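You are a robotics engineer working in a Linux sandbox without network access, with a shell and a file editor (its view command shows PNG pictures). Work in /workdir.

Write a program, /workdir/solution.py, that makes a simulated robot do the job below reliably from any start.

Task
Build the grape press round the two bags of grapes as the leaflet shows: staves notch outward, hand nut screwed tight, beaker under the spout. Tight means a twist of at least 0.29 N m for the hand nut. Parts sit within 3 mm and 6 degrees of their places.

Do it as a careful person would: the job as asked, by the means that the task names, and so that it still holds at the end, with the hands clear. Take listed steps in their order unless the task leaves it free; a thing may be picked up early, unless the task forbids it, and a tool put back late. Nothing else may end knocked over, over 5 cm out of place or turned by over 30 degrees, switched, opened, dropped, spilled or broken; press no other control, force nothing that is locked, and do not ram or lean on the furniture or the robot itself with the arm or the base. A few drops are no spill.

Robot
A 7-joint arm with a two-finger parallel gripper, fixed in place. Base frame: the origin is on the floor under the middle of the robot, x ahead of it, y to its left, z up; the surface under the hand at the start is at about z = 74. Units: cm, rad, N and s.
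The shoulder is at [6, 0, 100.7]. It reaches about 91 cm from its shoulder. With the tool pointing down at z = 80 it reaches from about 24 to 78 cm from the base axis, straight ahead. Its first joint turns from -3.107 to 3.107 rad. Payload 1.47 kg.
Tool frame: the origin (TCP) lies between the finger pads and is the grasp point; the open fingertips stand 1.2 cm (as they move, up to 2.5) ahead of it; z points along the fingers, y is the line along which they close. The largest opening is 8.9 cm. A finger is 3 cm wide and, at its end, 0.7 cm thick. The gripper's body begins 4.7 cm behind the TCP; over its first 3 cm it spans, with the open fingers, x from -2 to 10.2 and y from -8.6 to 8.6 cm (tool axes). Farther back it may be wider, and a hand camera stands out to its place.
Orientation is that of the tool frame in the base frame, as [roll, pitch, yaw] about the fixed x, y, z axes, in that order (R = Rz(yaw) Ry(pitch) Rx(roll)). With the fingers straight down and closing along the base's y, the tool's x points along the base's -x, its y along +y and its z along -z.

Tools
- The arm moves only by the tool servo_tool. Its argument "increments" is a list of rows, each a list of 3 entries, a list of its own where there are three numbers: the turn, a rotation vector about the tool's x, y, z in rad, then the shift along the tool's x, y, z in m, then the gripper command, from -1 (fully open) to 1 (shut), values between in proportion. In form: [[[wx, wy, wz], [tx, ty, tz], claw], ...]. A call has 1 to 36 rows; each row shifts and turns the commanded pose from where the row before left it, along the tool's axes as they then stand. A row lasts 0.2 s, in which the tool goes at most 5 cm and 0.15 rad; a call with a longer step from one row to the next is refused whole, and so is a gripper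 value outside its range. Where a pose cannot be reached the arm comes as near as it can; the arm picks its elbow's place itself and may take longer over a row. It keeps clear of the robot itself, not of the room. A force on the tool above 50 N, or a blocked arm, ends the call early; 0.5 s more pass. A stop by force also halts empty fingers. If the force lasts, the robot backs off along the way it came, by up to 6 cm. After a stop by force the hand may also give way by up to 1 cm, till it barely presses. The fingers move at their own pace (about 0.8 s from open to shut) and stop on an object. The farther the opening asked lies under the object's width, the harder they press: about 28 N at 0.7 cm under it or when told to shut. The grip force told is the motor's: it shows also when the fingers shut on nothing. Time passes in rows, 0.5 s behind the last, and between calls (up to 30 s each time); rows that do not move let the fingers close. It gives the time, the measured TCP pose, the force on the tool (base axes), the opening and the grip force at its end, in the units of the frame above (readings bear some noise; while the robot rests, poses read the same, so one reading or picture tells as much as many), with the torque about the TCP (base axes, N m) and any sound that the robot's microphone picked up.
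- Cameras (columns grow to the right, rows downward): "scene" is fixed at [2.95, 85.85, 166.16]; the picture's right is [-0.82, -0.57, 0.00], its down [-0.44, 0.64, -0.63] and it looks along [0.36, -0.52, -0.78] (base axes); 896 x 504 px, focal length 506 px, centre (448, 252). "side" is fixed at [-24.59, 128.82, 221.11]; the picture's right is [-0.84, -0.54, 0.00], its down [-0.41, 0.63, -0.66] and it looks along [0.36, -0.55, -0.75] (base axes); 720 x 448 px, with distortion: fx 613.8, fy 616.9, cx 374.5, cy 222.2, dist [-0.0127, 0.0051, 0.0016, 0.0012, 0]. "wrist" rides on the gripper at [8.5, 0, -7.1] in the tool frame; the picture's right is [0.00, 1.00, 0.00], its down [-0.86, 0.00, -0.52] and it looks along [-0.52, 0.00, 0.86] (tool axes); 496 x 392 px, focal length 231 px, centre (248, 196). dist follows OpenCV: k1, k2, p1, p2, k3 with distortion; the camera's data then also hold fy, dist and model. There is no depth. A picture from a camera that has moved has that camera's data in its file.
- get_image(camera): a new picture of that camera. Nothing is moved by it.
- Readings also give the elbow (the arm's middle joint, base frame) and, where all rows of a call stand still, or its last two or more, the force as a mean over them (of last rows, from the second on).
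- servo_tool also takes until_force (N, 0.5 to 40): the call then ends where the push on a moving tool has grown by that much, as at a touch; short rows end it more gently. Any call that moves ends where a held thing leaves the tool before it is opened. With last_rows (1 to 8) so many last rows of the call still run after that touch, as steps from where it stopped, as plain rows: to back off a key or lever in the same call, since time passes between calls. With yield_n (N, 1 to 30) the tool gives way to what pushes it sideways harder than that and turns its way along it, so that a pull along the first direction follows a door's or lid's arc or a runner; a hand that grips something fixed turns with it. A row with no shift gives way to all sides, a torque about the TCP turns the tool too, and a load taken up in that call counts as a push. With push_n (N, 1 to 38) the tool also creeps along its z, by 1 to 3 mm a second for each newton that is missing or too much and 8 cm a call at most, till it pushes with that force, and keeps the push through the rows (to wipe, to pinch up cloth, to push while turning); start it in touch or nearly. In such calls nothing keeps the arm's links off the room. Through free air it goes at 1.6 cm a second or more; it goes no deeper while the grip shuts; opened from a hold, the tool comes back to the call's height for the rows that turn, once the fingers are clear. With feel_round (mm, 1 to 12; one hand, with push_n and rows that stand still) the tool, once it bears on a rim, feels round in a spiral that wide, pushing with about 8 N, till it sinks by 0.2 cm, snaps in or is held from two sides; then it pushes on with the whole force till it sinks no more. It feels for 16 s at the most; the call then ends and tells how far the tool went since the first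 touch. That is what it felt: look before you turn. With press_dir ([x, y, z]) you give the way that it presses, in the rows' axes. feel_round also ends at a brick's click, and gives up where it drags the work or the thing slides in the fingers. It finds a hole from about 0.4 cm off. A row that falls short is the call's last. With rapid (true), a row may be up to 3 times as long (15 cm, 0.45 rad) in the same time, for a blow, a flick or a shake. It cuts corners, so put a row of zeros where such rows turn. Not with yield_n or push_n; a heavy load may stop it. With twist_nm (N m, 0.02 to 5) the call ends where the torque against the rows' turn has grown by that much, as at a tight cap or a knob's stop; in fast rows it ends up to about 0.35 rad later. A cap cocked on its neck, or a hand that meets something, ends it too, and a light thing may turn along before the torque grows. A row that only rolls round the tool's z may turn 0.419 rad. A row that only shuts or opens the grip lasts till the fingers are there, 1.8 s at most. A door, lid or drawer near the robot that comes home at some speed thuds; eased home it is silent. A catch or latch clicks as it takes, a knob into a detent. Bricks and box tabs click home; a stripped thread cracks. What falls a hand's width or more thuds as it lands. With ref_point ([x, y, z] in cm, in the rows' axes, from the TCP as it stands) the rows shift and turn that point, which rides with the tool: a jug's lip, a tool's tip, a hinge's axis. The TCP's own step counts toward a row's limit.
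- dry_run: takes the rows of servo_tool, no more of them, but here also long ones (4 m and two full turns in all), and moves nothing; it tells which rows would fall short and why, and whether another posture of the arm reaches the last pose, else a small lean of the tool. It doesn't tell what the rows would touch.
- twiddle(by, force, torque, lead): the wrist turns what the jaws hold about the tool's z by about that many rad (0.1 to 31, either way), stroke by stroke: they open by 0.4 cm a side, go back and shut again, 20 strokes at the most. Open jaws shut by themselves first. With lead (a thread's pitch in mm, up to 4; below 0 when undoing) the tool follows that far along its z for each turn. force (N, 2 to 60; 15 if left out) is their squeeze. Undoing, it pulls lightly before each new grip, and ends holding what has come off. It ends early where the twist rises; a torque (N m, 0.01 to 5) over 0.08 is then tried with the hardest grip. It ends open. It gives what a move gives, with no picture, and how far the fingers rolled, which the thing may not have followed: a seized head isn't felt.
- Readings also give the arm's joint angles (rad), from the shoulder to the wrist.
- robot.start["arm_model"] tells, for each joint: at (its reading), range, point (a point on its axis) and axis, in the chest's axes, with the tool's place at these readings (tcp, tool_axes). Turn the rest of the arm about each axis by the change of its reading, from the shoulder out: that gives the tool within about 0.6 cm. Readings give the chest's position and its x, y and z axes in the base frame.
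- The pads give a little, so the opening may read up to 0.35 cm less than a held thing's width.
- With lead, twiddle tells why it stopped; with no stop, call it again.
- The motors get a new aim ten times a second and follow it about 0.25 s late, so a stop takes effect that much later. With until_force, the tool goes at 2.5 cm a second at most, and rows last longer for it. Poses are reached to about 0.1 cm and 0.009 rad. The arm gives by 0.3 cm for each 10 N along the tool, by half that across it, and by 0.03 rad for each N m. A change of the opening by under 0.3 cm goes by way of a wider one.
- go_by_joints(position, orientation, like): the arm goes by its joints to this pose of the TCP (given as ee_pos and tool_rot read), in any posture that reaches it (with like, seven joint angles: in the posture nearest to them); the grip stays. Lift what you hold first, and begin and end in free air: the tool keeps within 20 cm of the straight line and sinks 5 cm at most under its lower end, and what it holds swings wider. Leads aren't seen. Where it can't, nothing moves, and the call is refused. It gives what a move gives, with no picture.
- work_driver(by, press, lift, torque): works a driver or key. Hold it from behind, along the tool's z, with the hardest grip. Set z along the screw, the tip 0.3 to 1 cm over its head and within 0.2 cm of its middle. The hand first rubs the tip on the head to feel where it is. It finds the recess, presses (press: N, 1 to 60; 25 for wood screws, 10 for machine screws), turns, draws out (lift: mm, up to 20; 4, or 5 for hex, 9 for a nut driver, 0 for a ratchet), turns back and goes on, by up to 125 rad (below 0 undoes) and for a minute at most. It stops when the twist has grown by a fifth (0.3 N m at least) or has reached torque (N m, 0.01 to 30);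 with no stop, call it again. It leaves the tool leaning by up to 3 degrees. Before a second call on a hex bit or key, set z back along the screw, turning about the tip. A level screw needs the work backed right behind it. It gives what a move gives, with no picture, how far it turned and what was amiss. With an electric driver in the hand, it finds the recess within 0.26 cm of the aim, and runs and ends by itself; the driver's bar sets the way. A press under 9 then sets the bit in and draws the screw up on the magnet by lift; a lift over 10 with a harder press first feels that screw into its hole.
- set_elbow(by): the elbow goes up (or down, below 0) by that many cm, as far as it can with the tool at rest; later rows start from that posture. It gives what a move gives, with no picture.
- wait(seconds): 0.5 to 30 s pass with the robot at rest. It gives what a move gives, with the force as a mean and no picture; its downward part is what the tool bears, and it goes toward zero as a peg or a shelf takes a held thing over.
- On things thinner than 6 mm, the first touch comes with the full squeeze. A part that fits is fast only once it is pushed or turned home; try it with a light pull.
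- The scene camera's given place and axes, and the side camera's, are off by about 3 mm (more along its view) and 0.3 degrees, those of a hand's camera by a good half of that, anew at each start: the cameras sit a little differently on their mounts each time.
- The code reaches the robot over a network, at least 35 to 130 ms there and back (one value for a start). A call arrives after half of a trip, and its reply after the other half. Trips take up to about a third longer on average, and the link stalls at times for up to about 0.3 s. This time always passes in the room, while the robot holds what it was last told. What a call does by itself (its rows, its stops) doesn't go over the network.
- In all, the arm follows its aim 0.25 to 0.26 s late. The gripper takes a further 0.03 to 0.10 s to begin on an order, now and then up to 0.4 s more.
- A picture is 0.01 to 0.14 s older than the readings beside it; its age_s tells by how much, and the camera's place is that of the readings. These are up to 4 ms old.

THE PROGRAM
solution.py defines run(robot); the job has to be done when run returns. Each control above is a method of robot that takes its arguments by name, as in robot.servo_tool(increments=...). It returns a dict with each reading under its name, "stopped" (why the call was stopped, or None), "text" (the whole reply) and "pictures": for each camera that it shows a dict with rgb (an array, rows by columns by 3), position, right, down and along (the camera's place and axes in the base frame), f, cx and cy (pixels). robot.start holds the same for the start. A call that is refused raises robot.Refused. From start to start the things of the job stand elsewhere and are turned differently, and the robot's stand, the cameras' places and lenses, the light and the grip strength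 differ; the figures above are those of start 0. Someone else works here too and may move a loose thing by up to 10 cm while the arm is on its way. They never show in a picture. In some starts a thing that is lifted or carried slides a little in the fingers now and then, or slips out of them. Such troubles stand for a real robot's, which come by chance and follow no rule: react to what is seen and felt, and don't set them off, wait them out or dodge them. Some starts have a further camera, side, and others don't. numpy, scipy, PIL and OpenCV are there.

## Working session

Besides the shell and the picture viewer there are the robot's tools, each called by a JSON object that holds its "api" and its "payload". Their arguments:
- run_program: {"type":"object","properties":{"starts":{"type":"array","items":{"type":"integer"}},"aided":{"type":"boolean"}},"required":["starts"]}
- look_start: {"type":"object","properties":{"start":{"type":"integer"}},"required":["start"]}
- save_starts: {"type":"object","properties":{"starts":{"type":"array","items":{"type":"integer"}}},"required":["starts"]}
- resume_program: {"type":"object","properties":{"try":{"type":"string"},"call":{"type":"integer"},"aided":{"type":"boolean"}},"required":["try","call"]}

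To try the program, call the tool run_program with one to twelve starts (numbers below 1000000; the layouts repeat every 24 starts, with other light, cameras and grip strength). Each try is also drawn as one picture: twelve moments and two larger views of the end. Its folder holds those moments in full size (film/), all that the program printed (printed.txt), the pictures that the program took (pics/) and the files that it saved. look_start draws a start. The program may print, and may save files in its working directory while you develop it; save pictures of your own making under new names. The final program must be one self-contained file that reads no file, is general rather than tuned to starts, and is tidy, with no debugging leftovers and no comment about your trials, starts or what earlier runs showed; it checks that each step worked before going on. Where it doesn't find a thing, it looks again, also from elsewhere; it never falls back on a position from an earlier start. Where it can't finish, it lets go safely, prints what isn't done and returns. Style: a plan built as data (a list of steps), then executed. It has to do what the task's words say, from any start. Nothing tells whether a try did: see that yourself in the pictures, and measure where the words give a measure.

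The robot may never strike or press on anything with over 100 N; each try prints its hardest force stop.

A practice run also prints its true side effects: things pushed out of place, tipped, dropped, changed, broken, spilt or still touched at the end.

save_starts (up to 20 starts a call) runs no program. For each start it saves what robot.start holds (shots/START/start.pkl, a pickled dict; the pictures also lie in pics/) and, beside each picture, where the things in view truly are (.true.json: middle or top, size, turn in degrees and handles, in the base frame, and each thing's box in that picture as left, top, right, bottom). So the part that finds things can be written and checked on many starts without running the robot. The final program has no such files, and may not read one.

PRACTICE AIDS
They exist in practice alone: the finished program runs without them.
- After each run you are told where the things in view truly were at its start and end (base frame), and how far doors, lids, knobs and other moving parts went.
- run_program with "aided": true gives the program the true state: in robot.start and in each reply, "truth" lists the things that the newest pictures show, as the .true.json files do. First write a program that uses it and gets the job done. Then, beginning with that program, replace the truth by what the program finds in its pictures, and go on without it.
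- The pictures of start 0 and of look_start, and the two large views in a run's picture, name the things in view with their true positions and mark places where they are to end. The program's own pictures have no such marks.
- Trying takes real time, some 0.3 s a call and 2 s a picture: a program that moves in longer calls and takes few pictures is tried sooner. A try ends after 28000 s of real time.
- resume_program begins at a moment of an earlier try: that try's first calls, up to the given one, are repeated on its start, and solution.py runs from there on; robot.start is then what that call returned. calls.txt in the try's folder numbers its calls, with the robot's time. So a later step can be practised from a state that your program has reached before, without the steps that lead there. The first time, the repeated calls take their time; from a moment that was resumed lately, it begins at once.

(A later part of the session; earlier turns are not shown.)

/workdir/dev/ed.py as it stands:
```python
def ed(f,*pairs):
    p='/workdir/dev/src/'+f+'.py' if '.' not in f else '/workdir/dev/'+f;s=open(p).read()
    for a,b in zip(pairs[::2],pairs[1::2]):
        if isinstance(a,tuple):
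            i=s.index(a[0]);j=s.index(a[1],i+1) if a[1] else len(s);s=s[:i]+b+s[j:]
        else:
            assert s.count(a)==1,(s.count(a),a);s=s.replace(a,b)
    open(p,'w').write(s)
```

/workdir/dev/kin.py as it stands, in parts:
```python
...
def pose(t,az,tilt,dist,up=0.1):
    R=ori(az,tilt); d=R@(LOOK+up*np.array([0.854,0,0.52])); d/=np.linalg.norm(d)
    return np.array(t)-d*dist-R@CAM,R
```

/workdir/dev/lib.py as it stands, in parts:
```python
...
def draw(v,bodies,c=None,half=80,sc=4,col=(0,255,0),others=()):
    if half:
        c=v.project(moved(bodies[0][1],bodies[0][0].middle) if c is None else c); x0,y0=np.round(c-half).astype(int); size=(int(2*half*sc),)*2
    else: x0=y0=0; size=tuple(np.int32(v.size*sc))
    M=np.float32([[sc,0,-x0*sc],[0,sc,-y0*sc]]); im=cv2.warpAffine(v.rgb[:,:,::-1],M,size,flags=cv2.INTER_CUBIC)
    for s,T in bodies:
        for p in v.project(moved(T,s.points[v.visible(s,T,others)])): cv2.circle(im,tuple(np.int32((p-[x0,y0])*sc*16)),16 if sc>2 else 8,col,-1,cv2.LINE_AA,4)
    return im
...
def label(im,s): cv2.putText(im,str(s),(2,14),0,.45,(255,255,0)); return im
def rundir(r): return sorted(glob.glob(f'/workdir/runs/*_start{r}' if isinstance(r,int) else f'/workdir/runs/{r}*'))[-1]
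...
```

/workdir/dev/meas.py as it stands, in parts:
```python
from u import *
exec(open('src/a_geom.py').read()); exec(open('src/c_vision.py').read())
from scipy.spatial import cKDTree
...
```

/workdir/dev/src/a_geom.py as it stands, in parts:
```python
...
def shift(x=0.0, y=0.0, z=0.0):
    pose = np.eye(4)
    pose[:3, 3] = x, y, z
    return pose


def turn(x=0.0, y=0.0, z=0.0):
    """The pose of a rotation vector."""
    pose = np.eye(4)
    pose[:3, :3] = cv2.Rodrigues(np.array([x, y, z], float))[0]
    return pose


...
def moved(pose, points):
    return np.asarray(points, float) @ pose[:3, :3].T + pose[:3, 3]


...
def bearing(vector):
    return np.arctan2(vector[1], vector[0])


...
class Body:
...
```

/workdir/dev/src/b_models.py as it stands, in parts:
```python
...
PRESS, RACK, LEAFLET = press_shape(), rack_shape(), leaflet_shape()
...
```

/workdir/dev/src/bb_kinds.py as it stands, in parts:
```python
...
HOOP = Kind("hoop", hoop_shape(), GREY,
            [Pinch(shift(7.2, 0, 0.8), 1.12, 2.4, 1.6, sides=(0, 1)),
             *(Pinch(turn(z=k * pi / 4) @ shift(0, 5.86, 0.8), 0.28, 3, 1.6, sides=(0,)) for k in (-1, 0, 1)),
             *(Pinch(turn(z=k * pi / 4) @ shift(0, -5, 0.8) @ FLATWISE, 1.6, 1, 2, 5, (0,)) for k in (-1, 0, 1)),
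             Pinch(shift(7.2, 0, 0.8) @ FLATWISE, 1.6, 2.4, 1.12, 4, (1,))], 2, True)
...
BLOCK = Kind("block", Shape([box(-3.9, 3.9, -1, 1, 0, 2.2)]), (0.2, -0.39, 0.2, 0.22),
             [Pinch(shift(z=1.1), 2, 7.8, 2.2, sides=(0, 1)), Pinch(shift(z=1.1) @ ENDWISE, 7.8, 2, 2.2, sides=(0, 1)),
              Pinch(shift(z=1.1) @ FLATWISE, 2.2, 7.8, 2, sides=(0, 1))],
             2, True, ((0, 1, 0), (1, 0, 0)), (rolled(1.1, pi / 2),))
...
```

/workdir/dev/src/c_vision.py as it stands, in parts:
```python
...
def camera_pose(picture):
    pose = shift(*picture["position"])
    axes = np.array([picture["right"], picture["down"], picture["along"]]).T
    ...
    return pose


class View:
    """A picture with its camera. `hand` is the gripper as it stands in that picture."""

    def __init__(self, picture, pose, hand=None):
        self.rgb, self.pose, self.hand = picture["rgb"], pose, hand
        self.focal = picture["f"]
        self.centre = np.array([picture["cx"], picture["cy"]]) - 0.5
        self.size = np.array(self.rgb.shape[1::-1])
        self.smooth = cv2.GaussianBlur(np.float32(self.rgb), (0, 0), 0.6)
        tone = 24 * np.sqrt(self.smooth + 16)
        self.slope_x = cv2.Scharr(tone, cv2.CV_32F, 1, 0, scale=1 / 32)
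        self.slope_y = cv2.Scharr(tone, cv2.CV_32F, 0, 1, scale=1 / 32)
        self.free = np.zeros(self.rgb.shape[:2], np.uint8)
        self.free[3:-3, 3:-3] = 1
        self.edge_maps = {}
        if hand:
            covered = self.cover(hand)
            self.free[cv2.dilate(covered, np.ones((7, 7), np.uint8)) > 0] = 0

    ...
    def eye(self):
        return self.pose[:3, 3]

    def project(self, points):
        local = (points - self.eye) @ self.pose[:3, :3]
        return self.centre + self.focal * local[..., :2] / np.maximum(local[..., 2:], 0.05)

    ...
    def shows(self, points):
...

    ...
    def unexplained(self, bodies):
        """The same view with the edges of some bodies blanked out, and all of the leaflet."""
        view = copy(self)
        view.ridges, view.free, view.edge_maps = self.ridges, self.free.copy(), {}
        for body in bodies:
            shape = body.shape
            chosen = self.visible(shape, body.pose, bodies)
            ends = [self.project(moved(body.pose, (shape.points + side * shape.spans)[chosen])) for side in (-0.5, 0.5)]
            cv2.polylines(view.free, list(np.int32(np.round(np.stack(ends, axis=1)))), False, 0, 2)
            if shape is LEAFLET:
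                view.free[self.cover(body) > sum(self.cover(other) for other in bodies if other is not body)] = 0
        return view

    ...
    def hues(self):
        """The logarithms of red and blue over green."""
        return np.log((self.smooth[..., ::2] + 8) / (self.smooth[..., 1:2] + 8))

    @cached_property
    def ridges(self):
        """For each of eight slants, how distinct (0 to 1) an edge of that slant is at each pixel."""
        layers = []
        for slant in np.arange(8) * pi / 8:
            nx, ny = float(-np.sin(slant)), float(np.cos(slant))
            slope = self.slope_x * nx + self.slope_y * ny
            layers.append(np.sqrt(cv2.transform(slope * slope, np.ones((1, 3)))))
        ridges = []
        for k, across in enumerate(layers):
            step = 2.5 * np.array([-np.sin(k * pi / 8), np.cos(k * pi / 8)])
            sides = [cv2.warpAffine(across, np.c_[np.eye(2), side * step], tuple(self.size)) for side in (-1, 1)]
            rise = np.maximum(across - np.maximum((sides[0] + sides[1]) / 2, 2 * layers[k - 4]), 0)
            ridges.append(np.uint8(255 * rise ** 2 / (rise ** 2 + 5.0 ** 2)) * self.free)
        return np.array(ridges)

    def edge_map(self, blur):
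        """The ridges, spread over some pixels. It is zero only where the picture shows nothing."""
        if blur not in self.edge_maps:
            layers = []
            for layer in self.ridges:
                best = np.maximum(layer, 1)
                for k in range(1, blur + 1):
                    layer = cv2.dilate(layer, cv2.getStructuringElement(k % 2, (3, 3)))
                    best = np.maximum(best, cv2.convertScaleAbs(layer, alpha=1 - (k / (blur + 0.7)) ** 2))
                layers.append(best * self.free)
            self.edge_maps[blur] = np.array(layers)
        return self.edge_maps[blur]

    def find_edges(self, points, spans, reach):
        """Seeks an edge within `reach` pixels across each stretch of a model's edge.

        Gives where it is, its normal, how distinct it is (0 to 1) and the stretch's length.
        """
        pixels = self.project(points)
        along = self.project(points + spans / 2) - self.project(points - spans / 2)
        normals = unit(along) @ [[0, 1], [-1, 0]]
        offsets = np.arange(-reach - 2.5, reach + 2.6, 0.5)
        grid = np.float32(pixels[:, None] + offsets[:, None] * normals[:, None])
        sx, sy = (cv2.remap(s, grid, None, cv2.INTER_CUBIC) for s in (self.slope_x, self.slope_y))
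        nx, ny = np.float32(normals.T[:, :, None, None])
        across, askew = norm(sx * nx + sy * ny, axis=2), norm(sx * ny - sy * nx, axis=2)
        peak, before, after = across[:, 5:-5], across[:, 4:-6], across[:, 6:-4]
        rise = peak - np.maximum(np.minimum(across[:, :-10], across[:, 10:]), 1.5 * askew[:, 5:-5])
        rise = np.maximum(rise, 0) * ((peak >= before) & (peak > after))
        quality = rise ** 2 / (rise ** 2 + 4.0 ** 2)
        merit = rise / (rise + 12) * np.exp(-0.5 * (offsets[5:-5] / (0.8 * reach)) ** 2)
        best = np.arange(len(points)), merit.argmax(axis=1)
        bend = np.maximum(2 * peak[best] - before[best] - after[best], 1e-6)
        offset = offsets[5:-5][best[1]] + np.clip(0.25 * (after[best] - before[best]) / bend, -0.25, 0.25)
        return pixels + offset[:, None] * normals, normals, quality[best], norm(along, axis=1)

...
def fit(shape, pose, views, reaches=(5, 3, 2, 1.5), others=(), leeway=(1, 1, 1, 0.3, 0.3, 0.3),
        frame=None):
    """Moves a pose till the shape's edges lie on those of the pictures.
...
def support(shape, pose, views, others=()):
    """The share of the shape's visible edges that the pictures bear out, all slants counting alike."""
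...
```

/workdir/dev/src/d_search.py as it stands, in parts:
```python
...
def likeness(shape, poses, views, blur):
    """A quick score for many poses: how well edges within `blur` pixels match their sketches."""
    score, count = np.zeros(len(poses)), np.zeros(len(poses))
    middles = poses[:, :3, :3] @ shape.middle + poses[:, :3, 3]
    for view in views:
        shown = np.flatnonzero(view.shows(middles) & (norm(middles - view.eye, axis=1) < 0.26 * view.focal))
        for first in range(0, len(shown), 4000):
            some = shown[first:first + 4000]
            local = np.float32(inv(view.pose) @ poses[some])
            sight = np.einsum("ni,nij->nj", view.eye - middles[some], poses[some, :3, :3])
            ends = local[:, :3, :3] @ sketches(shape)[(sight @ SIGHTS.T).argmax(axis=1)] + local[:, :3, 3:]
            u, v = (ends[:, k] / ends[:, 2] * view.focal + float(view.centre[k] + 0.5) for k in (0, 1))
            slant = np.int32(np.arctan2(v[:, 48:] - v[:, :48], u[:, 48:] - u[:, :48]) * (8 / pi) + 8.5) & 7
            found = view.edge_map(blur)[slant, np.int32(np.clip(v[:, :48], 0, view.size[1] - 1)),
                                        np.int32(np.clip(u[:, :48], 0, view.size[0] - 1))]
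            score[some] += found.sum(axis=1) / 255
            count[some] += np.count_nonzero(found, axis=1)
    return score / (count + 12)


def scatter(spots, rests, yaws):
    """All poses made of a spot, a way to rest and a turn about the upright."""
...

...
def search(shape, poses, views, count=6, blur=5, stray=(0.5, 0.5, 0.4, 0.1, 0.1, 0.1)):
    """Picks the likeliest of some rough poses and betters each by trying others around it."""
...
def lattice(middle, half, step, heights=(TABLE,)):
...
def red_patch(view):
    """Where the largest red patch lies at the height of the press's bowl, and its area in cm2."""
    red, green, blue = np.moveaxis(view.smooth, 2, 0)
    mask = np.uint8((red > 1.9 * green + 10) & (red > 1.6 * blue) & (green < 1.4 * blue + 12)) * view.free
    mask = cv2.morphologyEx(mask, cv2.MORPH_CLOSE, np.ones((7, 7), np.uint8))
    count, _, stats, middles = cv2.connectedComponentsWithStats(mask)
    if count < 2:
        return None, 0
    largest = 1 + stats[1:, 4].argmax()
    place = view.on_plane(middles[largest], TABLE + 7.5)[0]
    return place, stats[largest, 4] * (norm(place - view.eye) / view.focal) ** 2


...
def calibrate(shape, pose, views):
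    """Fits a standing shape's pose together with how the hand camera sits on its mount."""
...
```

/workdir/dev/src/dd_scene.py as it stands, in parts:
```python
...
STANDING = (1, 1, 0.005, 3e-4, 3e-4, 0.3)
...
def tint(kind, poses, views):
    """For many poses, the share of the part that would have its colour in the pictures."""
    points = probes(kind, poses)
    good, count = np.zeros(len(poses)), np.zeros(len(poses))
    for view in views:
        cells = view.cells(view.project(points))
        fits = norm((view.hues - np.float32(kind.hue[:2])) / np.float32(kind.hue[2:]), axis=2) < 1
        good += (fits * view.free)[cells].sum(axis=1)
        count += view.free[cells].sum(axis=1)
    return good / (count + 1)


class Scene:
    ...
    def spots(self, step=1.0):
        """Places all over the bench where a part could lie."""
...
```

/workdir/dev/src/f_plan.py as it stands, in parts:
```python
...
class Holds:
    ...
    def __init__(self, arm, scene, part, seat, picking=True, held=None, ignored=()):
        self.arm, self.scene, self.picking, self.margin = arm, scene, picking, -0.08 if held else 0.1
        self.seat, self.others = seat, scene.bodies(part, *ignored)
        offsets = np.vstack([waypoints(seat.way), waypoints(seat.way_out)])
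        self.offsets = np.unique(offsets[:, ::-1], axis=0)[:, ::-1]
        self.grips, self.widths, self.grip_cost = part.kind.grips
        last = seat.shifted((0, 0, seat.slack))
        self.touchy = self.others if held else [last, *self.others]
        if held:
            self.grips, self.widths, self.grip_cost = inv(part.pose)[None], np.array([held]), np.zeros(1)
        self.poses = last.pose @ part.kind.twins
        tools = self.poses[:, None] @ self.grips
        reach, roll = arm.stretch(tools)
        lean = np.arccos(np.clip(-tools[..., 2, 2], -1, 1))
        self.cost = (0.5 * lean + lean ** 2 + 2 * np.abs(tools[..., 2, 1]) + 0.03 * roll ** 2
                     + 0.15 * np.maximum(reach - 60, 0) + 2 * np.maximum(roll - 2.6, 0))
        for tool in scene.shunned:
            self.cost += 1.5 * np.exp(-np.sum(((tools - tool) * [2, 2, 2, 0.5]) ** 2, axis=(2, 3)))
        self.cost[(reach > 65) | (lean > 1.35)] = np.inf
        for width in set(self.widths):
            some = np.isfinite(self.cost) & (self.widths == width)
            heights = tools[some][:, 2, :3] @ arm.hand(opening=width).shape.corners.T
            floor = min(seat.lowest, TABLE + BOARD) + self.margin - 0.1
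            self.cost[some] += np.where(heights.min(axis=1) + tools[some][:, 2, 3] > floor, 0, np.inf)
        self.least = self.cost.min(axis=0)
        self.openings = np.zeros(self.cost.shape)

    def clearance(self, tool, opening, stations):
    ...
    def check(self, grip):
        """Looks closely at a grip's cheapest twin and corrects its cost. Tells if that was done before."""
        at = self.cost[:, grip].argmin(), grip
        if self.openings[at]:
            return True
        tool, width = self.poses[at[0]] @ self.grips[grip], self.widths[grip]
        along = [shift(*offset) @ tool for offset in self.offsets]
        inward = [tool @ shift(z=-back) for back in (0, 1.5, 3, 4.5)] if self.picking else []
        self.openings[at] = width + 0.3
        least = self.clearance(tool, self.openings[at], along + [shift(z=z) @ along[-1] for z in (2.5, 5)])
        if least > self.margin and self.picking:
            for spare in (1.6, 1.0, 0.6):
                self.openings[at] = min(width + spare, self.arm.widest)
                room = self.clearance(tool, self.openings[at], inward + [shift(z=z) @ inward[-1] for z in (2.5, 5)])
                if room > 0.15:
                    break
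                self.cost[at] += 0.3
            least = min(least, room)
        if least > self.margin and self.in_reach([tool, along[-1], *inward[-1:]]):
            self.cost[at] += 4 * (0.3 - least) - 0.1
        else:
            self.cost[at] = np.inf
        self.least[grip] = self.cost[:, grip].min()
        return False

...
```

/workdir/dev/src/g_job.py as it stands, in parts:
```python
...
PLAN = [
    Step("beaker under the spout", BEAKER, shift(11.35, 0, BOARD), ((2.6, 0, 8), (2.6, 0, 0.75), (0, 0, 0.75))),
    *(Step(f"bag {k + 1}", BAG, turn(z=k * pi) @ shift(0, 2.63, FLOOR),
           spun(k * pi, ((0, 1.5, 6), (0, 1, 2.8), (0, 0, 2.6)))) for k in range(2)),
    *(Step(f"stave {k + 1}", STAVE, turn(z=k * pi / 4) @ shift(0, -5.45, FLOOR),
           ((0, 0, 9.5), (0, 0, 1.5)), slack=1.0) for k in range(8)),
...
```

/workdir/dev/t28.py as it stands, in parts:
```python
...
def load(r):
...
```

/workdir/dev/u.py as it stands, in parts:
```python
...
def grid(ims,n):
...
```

```bash
cd /workdir/dev; export OMP_NUM_THREADS=1 OPENBLAS_NUM_THREADS=1; cp -r src src_old7; python - <<'EOF'
from ed import ed
ed('c_vision',
'''    """A picture with its camera. `hand` is the gripper as it stands in that picture."""
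''','''    """A picture with its camera. `hand` is the gripper as it stands in that picture.

    `free` marks the pixels that count. The `slopes` along x and y are kept in whole 128ths.
    """
''',
('        self.smooth = cv2.GaussianBlur','        self.free = np.zeros'),
'''        tone = 24 * np.sqrt(self.smooth() + 16)
        self.slopes = [np.int16(cv2.Scharr(tone, cv2.CV_32F, *axis, scale=128 / 32)) for axis in ((1, 0), (0, 1))]
''',
'''    def project(self, points):''','''    def smooth(self):
        return cv2.GaussianBlur(np.float32(self.rgb), (0, 0), 0.6)

    def project(self, points):''',
'''        view.ridges, view.free, view.edge_maps = self.ridges, self.free.copy(), {}
''','''        view.ridges, view.free = self.ridges, self.free.copy()
''',
'''        return np.log((self.smooth[..., ::2] + 8) / (self.smooth[..., 1:2] + 8))
''','''        colours = self.smooth() + 8
        return np.float16(np.log(colours[..., ::2] / colours[..., 1:2]))
''',
'''            nx, ny = float(-np.sin(slant)), float(np.cos(slant))
            slope = self.slope_x * nx + self.slope_y * ny
''','''            nx, ny = np.float32([-np.sin(slant), np.cos(slant)]) / 128
            slope = self.slopes[0] * nx + self.slopes[1] * ny
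''',
('        """The ridges, spread over some pixels. It','            self.edge_maps[blur] ='),
'''        """The ridges, spread over some pixels."""
        if blur not in self.edge_maps:
            layers = []
            for layer in self.ridges:
                best = layer
                for k in range(1, blur + 1):
                    layer = cv2.dilate(layer, cv2.getStructuringElement(k % 2, (3, 3)))
                    best = np.maximum(best, cv2.convertScaleAbs(layer, alpha=1 - (k / (blur + 0.7)) ** 2))
                layers.append(best)
''',
'''        sx, sy = (cv2.remap(s, grid, None, cv2.INTER_CUBIC) for s in (self.slope_x, self.slope_y))
        nx, ny = np.float32(normals.T[:, :, None, None])
''','''        sx, sy = (cv2.remap(slope, grid, None, cv2.INTER_CUBIC) for slope in self.slopes)
        nx, ny = np.float32(normals.T[:, :, None, None]) / 128
''')
ed('d_search',
('            found = view.edge_map(blur)[slant','    return score / (count + 12)'),
'''            width, height = view.size.tolist()
            cells = np.int32(np.clip(v[:, :48], 0, height - 1)) * width + np.int32(np.clip(u[:, :48], 0, width - 1))
            free = view.free.take(cells)
            score[some] += (view.edge_map(blur).take(cells + slant * view.free.size) * free).sum(axis=1) / 255
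            count[some] += free.sum(axis=1)
''',
'np.moveaxis(view.smooth, 2, 0)','np.moveaxis(view.smooth(), 2, 0)')
ed('dd_scene',
'''        fits = norm((view.hues - np.float32(kind.hue[:2])) / np.float32(kind.hue[2:]), axis=2) < 1
        good += (fits * view.free)[cells].sum(axis=1)
''','''        fits = norm((view.hues[cells] - np.float32(kind.hue[:2])) / np.float32(kind.hue[2:]), axis=2) < 1
        good += (fits * view.free[cells]).sum(axis=1)
''')
ed('f_plan',
'''        self.cost = (0.5 * lean + lean ** 2 + 2 * np.abs(tools[..., 2, 1]) + 0.03 * roll ** 2
                     + 0.15 * np.maximum(reach - 60, 0) + 2 * np.maximum(roll - 2.6, 0))
''','''        self.cost = np.float32(0.5 * lean + lean ** 2 + 2 * np.abs(tools[..., 2, 1]) + 0.03 * roll ** 2
                               + 0.15 * np.maximum(reach - 60, 0) + 2 * np.maximum(roll - 2.6, 0))
''',
'''        self.openings = np.zeros(self.cost.shape)
''','''        self.openings = {}
''','        if self.openings[at]:\n','        if at in self.openings:\n')
EOF
python -m cProfile -o /tmp/p.prof t35.py 029_start83; python -c "
import pstats;pstats.Stats('/tmp/p.prof').sort_stats('cumtime').print_stats(28)" | cut -c1-150 | tail -32
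```

```text
bare                         anon 7 file 7 peak 15 cpu 0.0
loaded                       anon 44 file 47 peak 92 cpu 0.5
ready                        anon 50 file 49 peak 135 cpu 0.5
find_fixture                 anon 112 file 54 peak 184 cpu 6.5
find_press                   anon 112 file 54 peak 184 cpu 6.5
survey                       anon 122 file 54 peak 184 cpu 6.5
find_fixture                 anon 158 file 54 peak 213 cpu 7.2
find_fixture                 anon 178 file 54 peak 232 cpu 7.7
find_fixture                 anon 173 file 54 peak 239 cpu 7.9
find_parts                   anon 190 file 55 peak 305 cpu 61.2
end                          anon 190 file 55 peak 305 cpu 61.2
[('bag', [27.5, 9.32, 3.99]), ('washer', [1.79, 14.65, 0.3]), ('half plate', [37.74, -1.92, 2.63]), ('block', [3.27, -18.23, 1.09]), ('block', [36.66, 16.33, 1.87]), ('hand nut', [48.64, -17.75, 1.29]), ('hoop', [-22.95, 6.52, 1.9]), ('beaker', [46.89, -6.92, 3.18]), ('disc', [30.17, -20.44, 0.55]), ('half plate', [45.08, 16.45, 1.29]), ('bag', [14.18, -17.1, 2.89])] []
beaker 24 4812; bag 2 6836; stave 1 10848; hoop 4 7662; half plate 1 12188; block 4 5364; disc 48 2494; washer 48 1794; hand nut 6 11140; grips                        anon 192 file 55 peak 305 cpu 64.9

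   ncalls  tottime  percall  cumtime  percall filename:lineno(function)
    425/1    0.003    0.000   64.855   64.855 {built-in method builtins.exec}
        1    0.002    0.002   64.855   64.855 t35.py:1(<module>)
        1    0.000    0.000   60.722   60.722 /workdir/dev/src/g_job.py:141(take_stock)
      7/6    0.000    0.000   60.616   10.103 t35.py:17(g)
        1    0.000    0.000   53.252   53.252 /workdir/dev/src/g_job.py:163(spot_lost)
        1    0.005    0.005   53.243   53.243 /workdir/dev/src/dd_scene.py:206(find_parts)
       15    0.039    0.003   32.140    2.143 /workdir/dev/src/dd_scene.py:188(candidates)
      350   10.900    0.031   23.126    0.066 /workdir/dev/src/d_search.py:19(likeness)
    16959    0.997    0.000   18.147    0.001 /workdir/dev/src/c_vision.py:80(visible)
      469    0.281    0.001   13.422    0.029 /workdir/dev/src/c_vision.py:172(fit)
     1052    0.064    0.000   12.182    0.012 /workdir/dev/src/c_vision.py:208(support)
     6549    0.067    0.000   12.035    0.002 /workdir/dev/src/c_vision.py:197(borne_out)
      141    0.005    0.000   11.884    0.084 /workdir/dev/src/dd_scene.py:151(settle)
      722    0.004    0.000   11.128    0.015 /workdir/dev/src/dd_scene.py:146(trust)
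     1085    4.261    0.004    8.785    0.008 /workdir/dev/src/dd_scene.py:51(tint)
      257    0.003    0.000    8.044    0.031 /workdir/dev/src/dd_scene.py:225(belief)
    75430    2.952    0.000    6.430    0.000 /workdir/dev/src/a_geom.py:181(hides)
   472798    6.006    0.000    6.006    0.000 {method 'reduce' of 'numpy.ufunc' objects}
        1    0.000    0.000    5.963    5.963 /workdir/dev/src/g_job.py:111(find_press)
    10826    0.132    0.000    4.954    0.000 /workdir/dev/src/c_vision.py:165(match_edges)
    10826    1.483    0.000    4.773    0.000 /workdir/dev/src/c_vision.py:128(find_edges)
    89660    4.165    0.000    4.192    0.000 /workdir/dev/src/c_vision.py:40(project)
        1    0.001    0.001    4.088    4.088 /workdir/dev/src/d_search.py:103(calibrate)
    18351    0.368    0.000    4.055    0.000 /workdir/dev/src/a_geom.py:191(seen_from)
        5    0.001    0.000    3.999    0.800 /workdir/dev/src/d_search.py:95(pair_edges)
```

```bash
cd /workdir/dev; export OMP_NUM_THREADS=1 OPENBLAS_NUM_THREADS=1; sed -e "s/(Scene,'find_parts'))/(Scene,'find_parts'),(Scene,'candidates'))/; s/mem(n);return r/mem(n+(' %s %d %d'%(a[0].name,len(a[1]),len(a[2])) if n=='candidates' else ''));return r/" t35.py > t36.py; python t36.py 029_start83
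```

```text
bare                         anon 5 file 7 peak 12 cpu 0.0
loaded                       anon 41 file 47 peak 89 cpu 0.3
ready                        anon 47 file 49 peak 132 cpu 0.4
find_fixture                 anon 112 file 54 peak 183 cpu 7.2
find_press                   anon 112 file 54 peak 183 cpu 7.2
survey                       anon 119 file 54 peak 183 cpu 7.2
find_fixture                 anon 154 file 54 peak 209 cpu 8.0
find_fixture                 anon 176 file 54 peak 230 cpu 8.6
find_fixture                 anon 180 file 54 peak 235 cpu 8.8
candidates beaker 6318 1     anon 187 file 55 peak 253 cpu 9.4
candidates bag 6318 1        anon 184 file 55 peak 263 cpu 10.3
candidates hoop 6318 1       anon 198 file 55 peak 286 cpu 12.3
candidates half plate 6318 1 anon 205 file 55 peak 286 cpu 14.4
candidates block 6318 1      anon 214 file 55 peak 286 cpu 15.6
candidates disc 6318 1       anon 214 file 55 peak 286 cpu 16.6
candidates washer 6318 1     anon 214 file 55 peak 286 cpu 17.3
candidates hand nut 6318 1   anon 214 file 55 peak 286 cpu 18.1
candidates beaker 6318 21    anon 192 file 55 peak 302 cpu 35.1
candidates bag 6318 21       anon 213 file 55 peak 302 cpu 41.2
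candidates half plate 6318 35 anon 213 file 55 peak 302 cpu 46.8
candidates disc 6318 14      anon 185 file 55 peak 302 cpu 55.8
candidates bag 0 53          anon 185 file 55 peak 302 cpu 58.8
candidates half plate 0 108  anon 185 file 55 peak 302 cpu 59.0
candidates disc 0 5          anon 185 file 55 peak 302 cpu 59.2
find_parts                   anon 185 file 55 peak 302 cpu 61.0
end                          anon 185 file 55 peak 302 cpu 61.0
[('bag', [27.5, 9.32, 3.99]), ('washer', [1.79, 14.65, 0.3]), ('half plate', [37.74, -1.92, 2.63]), ('block', [3.27, -18.23, 1.09]), ('block', [36.66, 16.33, 1.87]), ('hand nut', [48.64, -17.75, 1.29]), ('hoop', [-22.95, 6.52, 1.9]), ('beaker', [46.89, -6.92, 3.18]), ('disc', [30.17, -20.44, 0.55]), ('half plate', [45.08, 16.45, 1.29]), ('bag', [14.18, -17.1, 2.89])] []
beaker 24 4812; bag 2 6836; stave 1 10848; hoop 4 7662; half plate 1 12188; block 4 5364; disc 48 2494; washer 48 1794; hand nut 6 11140; grips                        anon 187 file 55 peak 302 cpu 63.9
```

```bash
cd /workdir/dev; export OMP_NUM_THREADS=1 OPENBLAS_NUM_THREADS=1; python - <<'EOF'
from ed import ed
ed('dd_scene',
'''        for rest in rests:
            count = 24''','''        for rest, batch in product(rests, (spots[k::3] for k in range(3))):
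            count = 24''',
'likely = spots if kind is HOOP else spots[tint(kind, scatter(spots, [rest], [0]), views) > 0.2]',
'likely = batch if kind is HOOP else batch[tint(kind, scatter(batch, [rest], [0]), views) > 0.2]',
'np.argsort(-score)[:1500]','np.argsort(-score)[:500]')
EOF
python t35.py 029_start83 | tail -4 & python t35.py 029_start78 | tail -4; wait; cat fuzz.py fz.sh; cat t6.py; cat par.sh
```

```text
find_parts                   anon 187 file 55 peak 272 cpu 42.7
end                          anon 187 file 55 peak 272 cpu 42.7
[('disc', [1.95, -19.86, 0.6]), ('block', [38.72, -2.45, 2.2]), ('washer', [41.22, 8.46, 1.4]), ('hand nut', [26.79, 2.23, 2.4]), ('hoop', [-24.09, 2.36, 1.9]), ('half plate', [13.51, -15.69, 1.3]), ('beaker', [34.07, -19.81, 3.02]), ('block', [48.54, -11.64, 1.1]), ('bag', [12.98, 13.22, 2.9]), ('bag', [33.21, 18.13, 2.9]), ('half plate', [48.04, -0.28, 1.78])] []
beaker 24 4812; bag 2 6836; stave 1 10848; hoop 4 7662; half plate 1 12188; block 4 5364; disc 48 2494; washer 48 1794; hand nut 6 11140; grips                        anon 189 file 55 peak 272 cpu 45.5
find_parts                   anon 183 file 55 peak 272 cpu 64.1
end                          anon 166 file 55 peak 272 cpu 64.1
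[('bag', [27.5, 9.32, 3.99]), ('washer', [1.79, 14.65, 0.3]), ('half plate', [37.74, -1.92, 2.63]), ('block', [3.27, -18.23, 1.09]), ('block', [36.66, 16.33, 1.87]), ('hand nut', [48.64, -17.75, 1.29]), ('hoop', [-22.95, 6.52, 1.9]), ('beaker', [46.89, -6.92, 3.18]), ('disc', [30.17, -20.44, 0.55]), ('half plate', [45.08, 16.45, 1.29]), ('bag', [14.18, -17.1, 2.89])] []
beaker 24 4812; bag 2 6836; stave 1 10848; hoop 4 7662; half plate 1 12188; block 4 5364; disc 48 2494; washer 48 1794; hand nut 6 11140; grips                        anon 168 file 55 peak 272 cpu 66.9
from mock import *
import os
np.set_printoptions(precision=1,suppress=True,linewidth=200)
def place(m,p,c,sd,R,rests):
    for _ in range(300):
        xy=c[:2]+R.normal(0,sd,2);q=Part(p.kind,shift(*xy,TABLE)@turn(z=R.uniform(0,7))@rests[R.integers(len(rests))])
        g=m.sc.ground(moved(q.pose,q.shape.corners));l=moved(inv(m.sc.press),q.middle)
        if np.mean(g==g.max())<.7 or l[1]<-22 or not -48<l[0]<62: continue
        q.pose=shift(z=g.max()-TABLE)@q.pose
        if m.sc.clearance(q.shifted((0,0,.2)),m.sc.bodies(p))>0.05 and buried(q.kind,q.pose[None],m.sc.bodies(p))[0]==0:
            NOTE.append(f'{p.kind.name}@{l}up{(inv(m.sc.press)@q.pose)[2,:3]}');return q.pose
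    return place(m,p,c,sd*1.5,R,rests)
for seed in range(int(sys.argv[1]),int(sys.argv[2]),int(sys.argv[3]) if len(sys.argv)>3 else 1):
    n=24+seed%24;R=np.random.default_rng(seed);NOTE=[];t=time.time();np.random.seed(seed)
    def dropper(m):
        p=m.held;u=R.choice([0,R.uniform(0,1)]);r=p.kind.rests
        if p.kind is STAVE: r=r[1:3]
        if p.kind in (BLOCK,DISC): r=r[:-1]
        return place(m,p,p.middle*(1-u)+m.sc.press[:3,3]*u,4,R,r)
    names=[k for k in KINDS if k!='plate']
    m,w=quick(n,{k:dropper for k in R.choice(names,4,replace=False)})
    for p in R.choice([p for p in m.sc.parts if p.kind is not STAVE],2,replace=False):
        i=m.sc.parts.index(p);p.pose=place(m,p,p.middle,5,R,p.kind.rests[:1]);w.scene.parts[i].pose=p.pose
    NOTE.append('|')
    import io,contextlib,collections
    dr=Worker.drag;w.drag=lambda p:(NOTE.append('DRAG '+p.kind.name),dr(w,p))
    o=io.StringIO()
    if os.environ.get('V'):
        B=inv(m.sc.press)
        def tr(name,f):
            g=getattr(w,name)
            def h(*a,**k): print(round(time.time()-t),name,f(*a),file=sys.stderr);return g(*a,**k)
            setattr(w,name,h)
        import lib
        def rt(arm,scene,goal,load,route=route):
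            r=route(arm,scene,goal,load)
            if not r and os.environ['V']=='2':
                np.set_printoptions(precision=2)
                nm={id(b):n for b,n in zip(scene.fixtures.values(),'PRTL')}
                for h in (0,2,4,8,12,18):
                    T=shift(z=h)@arm.pose;bs=laden(arm,T,load)+arm.links(arm.solve(T)[0][0])
                    print('NOROUTE',h,[(i,nm.get(id(x)) or x.kind.name,round(float(gap(b,[x],2)),2)) for i,b in enumerate(bs) for x in scene.bodies() if gap(b,[x],2)<2],[round(float(scene.clearance(b,[],2)),1) for b in bs],file=sys.stderr)
                os._exit(0)
            return r
        lib.route=rt
        tr('attempt',lambda s:(s.title,(B@w.arm.pose)[:3,3],o.getvalue().splitlines()[-1:]));tr('put',lambda p,s,*a:(p.kind.name,w.width,moved(B,s.middle),-s.pose[2,:3]));tr('drag',lambda p:moved(B,p.middle));tr('bring',lambda s,v:(moved(B,s.part.middle),-s.part.pose[2,:3]))
    with contextlib.redirect_stdout(o):
        try: w.build();w.leave()
        except Exception: print(traceback.format_exc())
    un=[s.title for s in w.plan if not w.done(s)]
    print(seed,n,'FAIL '+un[0] if un else 'ok',m.n,'cpu',round(time.time()-t),*[f'{a}x{b}' if b>1 else a for a,b in collections.Counter(NOTE).items() if un or 'DRAG' in a],dict(collections.Counter(l for l in o.getvalue().splitlines() if 'slipped' not in l)) or '',flush=True)
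# sh fz.sh seed seed ... (two at a time)
export OMP_NUM_THREADS=1 OPENBLAS_NUM_THREADS=1
echo "$@" | tr ' ' '\n' | xargs -P2 -I{} sh -c 'timeout 400 python fuzz.py {} $(({}+1)) 2>&1 || echo {} TIMEOUT' | cut -c1-500
from lib import *
F=pickle.load(open('fix.pkl','rb'))
for s in map(int,sys.argv[1:]):
    d=survey(s);T=d['press'];V=d['V'];t=time.time();sc=Scene(T)
    for n,sh in (('rack',RACK),('tray',TRAY),('leaf',LEAFLET)): sc.fixtures[sh]=Body(sh,F[s][n])
    sc.find_staves(V);st=list(sc.parts)
    f=sc.find_parts([BEAKER,BAG,BAG,HOOP,PLATE,PLATE,BLOCK,BLOCK,DISC,WASHER,NUT],sc.spots(),np.zeros((0,3)),V)
    txt=f'{s} area {red_patch(V[0])[1]:.0f} sup {support(PRESS,T,V[:5]):.2f} st{len(st)} n{len(f)} '
    for p in sorted(f,key=lambda p:p.kind.name):
        e=min([norm(p.middle-t['centre']) for t in truth(s%24) if NAME[t['name']]==p.kind.name]or[0]);tl=np.degrees(np.arccos(min(1,p.pose[2,2])))
        txt+=f'{p.kind.name.split()[-1][:2]}{sc.trust(p.kind,p.pose,V,sc.bodies(p))*100:.0f}'+(f'E{e:.1f}' if e>.25 else '')+(f't{tl:.0f}' if tl>.5 else '')+' '
    print(txt,round(time.time()-t),flush=True)
    pickle.dump([(p.kind.name,p.pose) for p in sc.parts],open(f'/tmp/parts{s}.pkl','wb'))
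export OMP_NUM_THREADS=1 OPENBLAS_NUM_THREADS=1; python $1 $(seq 24 35) > /tmp/o1 2>&1 & python $1 $(seq 36 47) > /tmp/o2 2>&1; wait; cat /tmp/o1 /tmp/o2
```

```bash
cd /workdir/dev; export OMP_NUM_THREADS=1 OPENBLAS_NUM_THREADS=1; timeout 570 sh par.sh t6.py
```

```text
24 area 184 sup 0.75 st8 n11 ba63 ba54 be64 bl64 bl64 di65 pl59 pl53 nu70 ho58 wa61  10
25 area 190 sup 0.88 st8 n11 ba69 ba67t13 be80 bl71 bl71 di86 pl76 pl59 nu79 ho67 wa72  9
26 area 202 sup 0.75 st8 n11 ba74 ba72 be61E0.5t4 bl67 bl67 di69t12 pl58 pl52 nu58t43 ho57 wa69  18
27 area 191 sup 0.85 st8 n11 ba76 ba72 be70 bl76 bl70 di85 pl72 pl58 nu71t39 ho67t9 wa86  19
28 area 206 sup 0.89 st8 n11 ba68 ba67 be78 bl82 bl70 di87 pl77 pl63t21 nu79 ho72t7 wa78  10
29 area 182 sup 0.86 st8 n11 ba66 ba55 be78 bl82 bl68 di86 pl75 pl70 nu72 ho67 wa82  23
30 area 198 sup 0.81 st8 n11 ba57 ba57 be66t15 bl78 bl56 di80 pl63 pl44t11 nu78 ho63 wa80  26
31 area 204 sup 0.86 st8 n11 ba80 ba73 be63t15 bl76 bl65 di85 pl68 pl58 nu71t2 ho65 wa82  10
32 area 205 sup 0.89 st8 n11 ba70 ba60 be77 bl77 bl68 di87 pl78 pl76 nu77t2 ho72 wa86  10
33 area 194 sup 0.88 st8 n11 ba63 ba69t116 be80 bl79 bl76t13 di79 pl71 pl69 nu77t2 ho71 wa86  16
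34 area 208 sup 0.87 st8 n11 ba64 ba56t6 be76 bl83 bl76 di73 pl67 pl60 nu74 ho69 wa88  14
35 area 209 sup 0.83 st8 n11 ba78 ba56 be64t20 bl72 bl75t8 di74 pl71 pl59 nu73 ho64 wa78  10
36 area 185 sup 0.90 st8 n11 ba59 ba59 be75 bl83 bl71 di73 pl77 pl74 nu79 ho73 wa83  10
37 area 190 sup 0.85 st8 n11 ba79 ba73 be62t17 bl80 bl77t8 di82 pl67 pl62t17 nu76 ho66 wa79  10
38 area 194 sup 0.89 st8 n11 ba77 ba67 be82 bl76 bl74 di85 pl66 pl65 nu78 ho73 wa84  10
39 area 198 sup 0.90 st8 n11 ba84 ba68 be81 bl79 bl67 di76 pl79 pl75 nu81 ho73 wa70t13  10
40 area 172 sup 0.81 st8 n11 ba75 ba58 be61 bl76 bl66 di65 pl57 pl49 nu67 ho59 wa65  28
41 area 200 sup 0.68 st8 n11 ba61 ba67t109 be56 bl76t5 bl65 di60t22 pl48 pl44 nu65 ho56 wa71  36
42 area 196 sup 0.76 st8 n11 ba70 ba65 be58 bl80t3 bl70E0.3t2 di73 pl65 pl51 nu74t5 ho58 wa70t29  36
43 area 192 sup 0.77 st8 n11 ba65 ba52 be61 bl65 bl53 di74 pl68 pl59 nu60 ho58 wa81  16
44 area 188 sup 0.89 st8 n11 ba83 ba65 be74 bl83 bl65 di78 pl79 pl75 nu82 ho71t7 wa87  10
45 area 192 sup 0.89 st8 n11 ba59 ba57E0.3 be65E0.5t18 bl71 bl69 di75t18 pl67 pl65 nu75 ho68 wa79  9
46 area 207 sup 0.90 st8 n11 ba70 ba62t7 be74 bl73 bl67 di75 pl77 pl73 nu70t42 ho71 wa85  18
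47 area 201 sup 0.86 st8 n11 ba71 ba64 be64 bl78 bl60 di79t15 pl72 pl68 nu77 ho66 wa74  10
```

```bash
cd /workdir/dev; export OMP_NUM_THREADS=1 OPENBLAS_NUM_THREADS=1; sed -i "s/m.n,'cpu',round(time.time()-t),/m.n,'cpu',round(time.time()-t),'MB',__import__('resource').getrusage(0).ru_maxrss\/\/1024,/" fuzz.py; timeout 570 sh fz.sh 1001 1002 1003 1004 1005 1006
```

```text
1001 41 ok 504 cpu 61 MB 226 
1002 42 ok 525 cpu 62 MB 222 DRAG stave 
1004 44 ok 495 cpu 57 MB 196 
1005 45 ok 545 cpu 63 MB 217 
1003 43 ok 570 cpu 175 MB 248 DRAG discx2 
1006 46 ok 532 cpu 121 MB 222 DRAG block 
```

```bash
cd /workdir/dev; export OMP_NUM_THREADS=1 OPENBLAS_NUM_THREADS=1; cat >> lib.py <<'EOF'
def clean_run(r):
    """views of a run made with the clean build: gives (press pose, function i->View, names)"""
    import json
    fs=sorted(glob.glob(rundir(r)+'/pics/*_wrist.png'))[1:]
    def raw(i,D=np.eye(4)):
        p=json.load(open(fs[i][:-3]+'json'));p['rgb']=cv2.imread(fs[i])[:,:,::-1].copy();return View(p,camera_pose(p)@D)
    V=[raw(i) for i in range(5)];c0=V[0].pose;place=red_patch(V[0])[0]
    poses=scatter(lattice(place,3,.75),[np.eye(4)],np.arange(48)*pi/24)
    poses=[fit(PRESS,p,V,leeway=STANDING) for p in search(PRESS,poses,V,8,stray=(.3,.3,0,0,0,.05))]
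    P=max((p@turn(z=k*pi/4) for p in poses for k in range(8)),key=lambda p:support(PRESS,p,V))
    P=calibrate(PRESS,P,V);D=inv(c0)@V[0].pose
    return P,(lambda i:raw(i,D)),[f.split('/')[-1][:3] for f in fs]
EOF
cat > t37.py <<'EOF'
from lib import *
P,V,N=clean_run('030_start107');print(len(N),N[-60:])
ims=[label(draw(V(i),[],c=moved(P,[0,0,18]),half=75,sc=1.3),N[i]) for i in range(len(N)-64,len(N)) if V(i).shows(moved(P,[[0,0,18]]))[0] and norm(V(i).eye-moved(P,[0,0,18]))<30]
cv2.imwrite('/workdir/v/a.png',grid(ims,8))
EOF
python t37.py
```

```text
191 ['529', '531', '533', '535', '537', '539', '541', '543', '545', '547', '549', '555', '562', '566', '569', '576', '578', '580', '582', '587', '593', '597', '600', '607', '609', '611', '614', '618', '627', '629', '631', '633', '635', '637', '639', '641', '643', '645', '650', '656', '659', '661', '668', '670', '672', '674', '679', '685', '688', '690', '697', '699', '701', '703', '707', '714', '716', '718', '729', '731']
```

View /workdir/v/a.png

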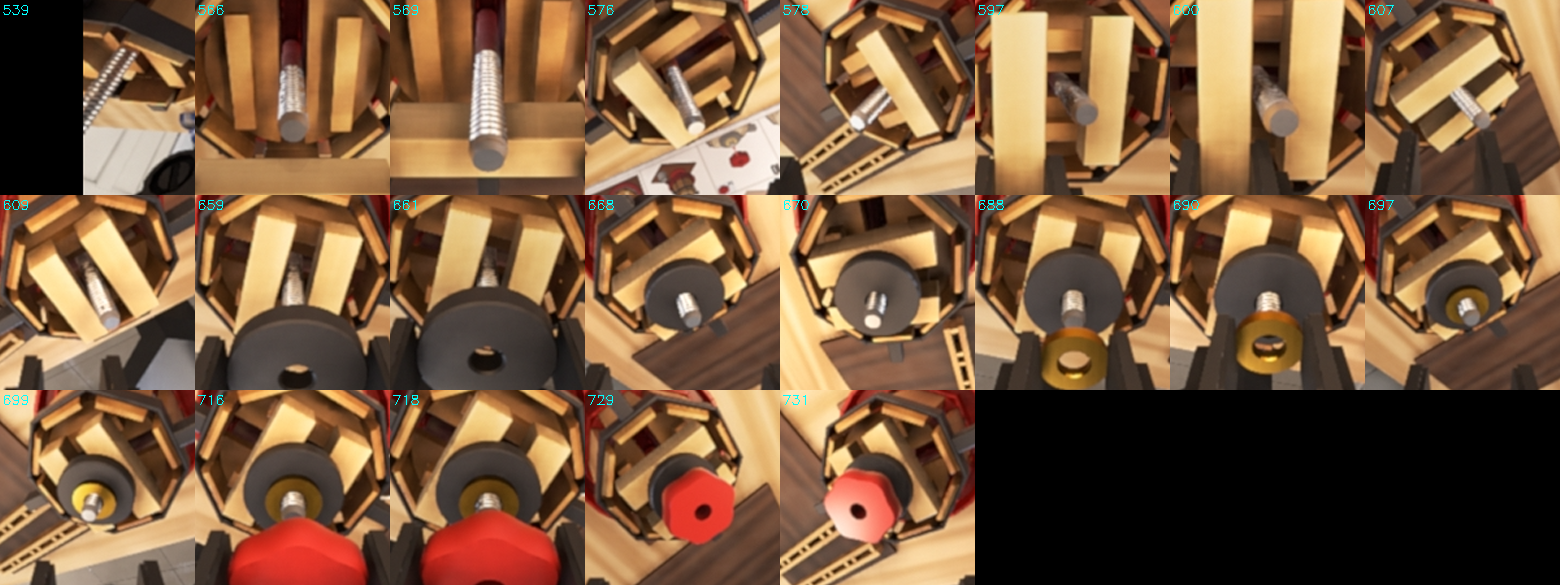

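```bash
cd /workdir/dev; export OMP_NUM_THREADS=1 OPENBLAS_NUM_THREADS=1; cat > t37.py <<'EOF'
from lib import *
np.set_printoptions(precision=2,suppress=True,linewidth=200)
P,V,N=clean_run('030_start107');S={s.title:Body(s.kind.shape,P@s.place) for s in PLAN};ims=[]
for names,upto in ((('576','578'),15),(('597','600'),15),(('607','609'),16),(('659','661'),16),(('668','670'),17),(('688','690'),17),(('697','699'),18),(('716','718'),18),(('729','731'),19)):
    vs=[V(N.index(n)) for n in names];txt=''
    for t in ('block 1','block 2')[:upto-14]:
        o=[Body(PRESS,P)]+[b for k,b in list(S.items())[:upto] if k!=t]
        ps=[fit(BLOCK.shape,S[t].pose@shift(0,y)@turn(z=a),vs,(3,2,1.5),o,STANDING) for a in (-.09,0,.09) for y in (-.2,0,.2)]
        p=max(ps,key=lambda p:support(BLOCK.shape,p,vs,o));q=inv(P)@p
        txt+=f' {t} {q[:2,3]} {np.degrees(bearing(q[:,0])):.1f} s{support(BLOCK.shape,p,vs,o):.2f}'
    print(names,txt)
EOF
python t37.py; sed -n '/twiddle/p' ../runs/030_start107/calls.txt; grep -h -B2 -A3 'twidd' ../runs/029_start7[89]/printed.txt | cut -c1-420
```

```text
('576', '578')  block 1 [1.82 0.04] 89.7 s0.70
('597', '600')  block 1 [1.85 0.05] 90.0 s0.74
('607', '609')  block 1 [2.   0.04] 94.3 s0.77 block 2 [-1.85 -0.02] -90.4 s0.70
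('659', '661')  block 1 [2.   0.03] 94.0 s0.58 block 2 [-1.85 -0.02] -90.1 s0.58
('668', '670')  block 1 [2.01 0.07] 95.0 s0.67 block 2 [-1.87 -0.07] -90.5 s0.67
('688', '690')  block 1 [2.03 0.08] 94.7 s0.59 block 2 [-1.9   0.03] -90.4 s0.65
('697', '699')  block 1 [1.99 0.08] 94.8 s0.70 block 2 [-1.88 -0.02] -90.3 s0.68
('716', '718')  block 1 [2.09 0.1 ] 95.6 s0.54 block 2 [-1.86 -0.03] -90.2 s0.73
('729', '731')  block 1 [2.02 0.06] 94.5 s0.68 block 2 [-1.89 -0.02] -90.2 s0.69
662 1341.7 s twiddle
663 1402.5 s twiddle
664 1436.7 s twiddle
  #612 servo1 u10 t970 L[-0.03 0.05 22.19] u2,-2 y59.7 F[ 0.6  0.7 -1.4] o5.27  
  #613 servo23 u8 t974 L[0.01 -0.05 20.50] u2,0 y59.7 F[-0.4  0.6  0.1] o5.27 STOP stopped in row 15: touch 
  #614 twidd b20 l1.75 t0.42 t1036 L[0.05 -0.03 19.98] u0,-14 y-80.0 F[ 0.2 -0.6 -0.4] o6.67  {'fingers rolled': 18.151, 'strokes': 7}
  #615 twidd b20 l1.75 t0.42 t1097 L[0.03 0.03 19.54] u1,-19 y-80.1 F[ 0.   0.1 -0.1] o6.67  {'fingers rolled': 15.708, 'strokes': 6}
  #616 twidd b20 l1.75 t0.42 t1130 L[0.06 0.08 19.45] u-17,-1 y66.5 F[-0.1 -0.4  0.8] o6.64 STOP the twist at the wrist rose to the torque asked for {'fingers rolled': 4.52, 'strokes': 4}
  #617 servo3  t1132 T[0.02 0.03 22.14] u9,11v y96.5 F[0.2 0.6 1.6] o6.95  
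  #618 servo9 u14 t1134 T[-0.05 0.01 26.11] u9,13v y96.5 F[0.8 0.3 0.2] o6.95  
== hand nut /2 (call 618, cpu 147)
--
  #627 servo1 u10 t1022 L[0.01 -0.03 22.17] u-2,-2 y119.9 F[-0.6 -0.4 -1.4] o5.28  
  #628 servo23 u8 t1026 L[-0.05 -0.04 20.46] u-0,1 y119.9 F[-0.8  0.9 -1. ] o5.28 STOP stopped in row 16: touch 
  #629 twidd b20 l1.75 t0.42 t1088 L[-0.02 0.10 20.01] u2,-7 y-50.2 F[ 0.2 -0.2  0. ] o6.72  {'fingers rolled': 18.675, 'strokes': 7}
  #630 twidd b20 l1.75 t0.42 t1147 L[-0.05 0.15 19.61] u12,-19 y-50.6 F[ 0.1  0.  -0.6] o6.72  {'fingers rolled': 15.708, 'strokes': 6}
  #631 twidd b20 l1.75 t0.42 t1180 L[0.03 -0.10 19.60] u2,13 y132.4 F[-0.4  0.   0.1] o6.65 STOP the twist at the wrist rose to the torque asked for {'fingers rolled': 3.63, 'strokes': 4}
  #632 servo3  t1182 T[0.02 0.02 23.17] u-6,-2v y132.3 F[-0.1  0.1  0.1] o6.88  
  #633 servo9 u14 t1185 T[0.07 0.01 27.20] u-6,-2v y132.3 F[-0.1  0.4  0.1] o6.88  
== hand nut /2 (call 633, cpu 116)
```

```bash
cd /workdir/runs; for d in 02[579]*; do awk -v d=$d '/^== /{t=$2" "$3} /grip block w 2/{print d,t,$0}' $d/printed.txt; done | cut -c1-170; sed -n '535,560p' 030_start107/calls.txt | tr '\n' ';'; cd ../dev;  export OMP_NUM_THREADS=1; python - <<'EOF'
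from lib import *
cv2.imwrite('/workdir/v/a.png',grid([cv2.imread(f'/workdir/runs/030_start107/pics/{n}_wrist.png') for n in ('587','593','600')],3))
EOF
```

```text
025_start57 block 1     grip block w 2.0 [24.54 11.02 4.93] u7,-229v y96.0 tip [2.83 0.   1.  ] cost 0.86 way [[0.0, 0.0, 4.0]]
025_start59 block 2     grip block w 2.0 [35.64 13.62 4.81] u57,100v y72.3 tip [2.72 0.   1.39] cost 1.09 way [[0.0, 0.0, 4.0]]
027_start73 block 1     grip block w 2.0 [28.27 15.48 3.52] u0,0v y15.3 tip [2.83 0.   1.  ] cost 0.86 way [[0.0, 0.0, 4.0]]
027_start74 block 1     grip block w 2.0 [10.13 -13.82 3.52] u0,0v y-2.7 tip [2.83 0.   1.  ] cost 0.86 way [[0.0, 0.0, 4.0]]
027_start75 block 1     grip block w 2.0 [14.92 15.34 3.51] u0,-0v y172.0 tip [2.83 0.   1.  ] cost 0.86 way [[0.0, 0.0, 4.0]]
029_start81 block 1     grip block w 2.0 [24.51 11.02 4.95] u8,-224v y96.2 tip [2.83 0.   1.  ] cost 0.86 way [[0.0, 0.0, 4.0]]
029_start83 block 2     grip block w 2.0 [35.63 13.52 4.77] u84,91v y72.5 tip [2.72 0.   1.39] cost 1.09 way [[0.0, 0.0, 4.0]]
029_start99 block 1     grip block w 2.0 [14.81 15.35 3.52] u0,0v y172.9 tip [2.83 0.   1.  ] cost 0.86 way [[0.0, 0.0, 4.0]]
535 1055.8 s go_by_joints;536 1056.9 s go_by_joints;537 1057.2 s get_image;538 1059.9 s go_by_joints;539 1062.2 s go_by_joints;540 1063.4 s go_by_joints;541 1063.7 s get_image;542 1065.5 s servo_tool;543 1067.9 s servo_tool;544 1068.2 s get_image;545 1069.5 s servo_tool;546 1073.1 s servo_tool;547 1075.0 s servo_tool;548 1077.4 s servo_tool;549 1078.8 s servo_tool;550 1080.9 s go_by_joints;551 1081.2 s get_image;552 1083.9 s go_by_joints;553 1084.1 s get_image;554 1088.7 s go_by_joints;555 1089.0 s get_image;556 1093.6 s go_by_joints;557 1094.1 s get_image;558 1096.6 s servo_tool;559 1099.6 s go_by_joints;560 1100.8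 s go_by_joints;
```

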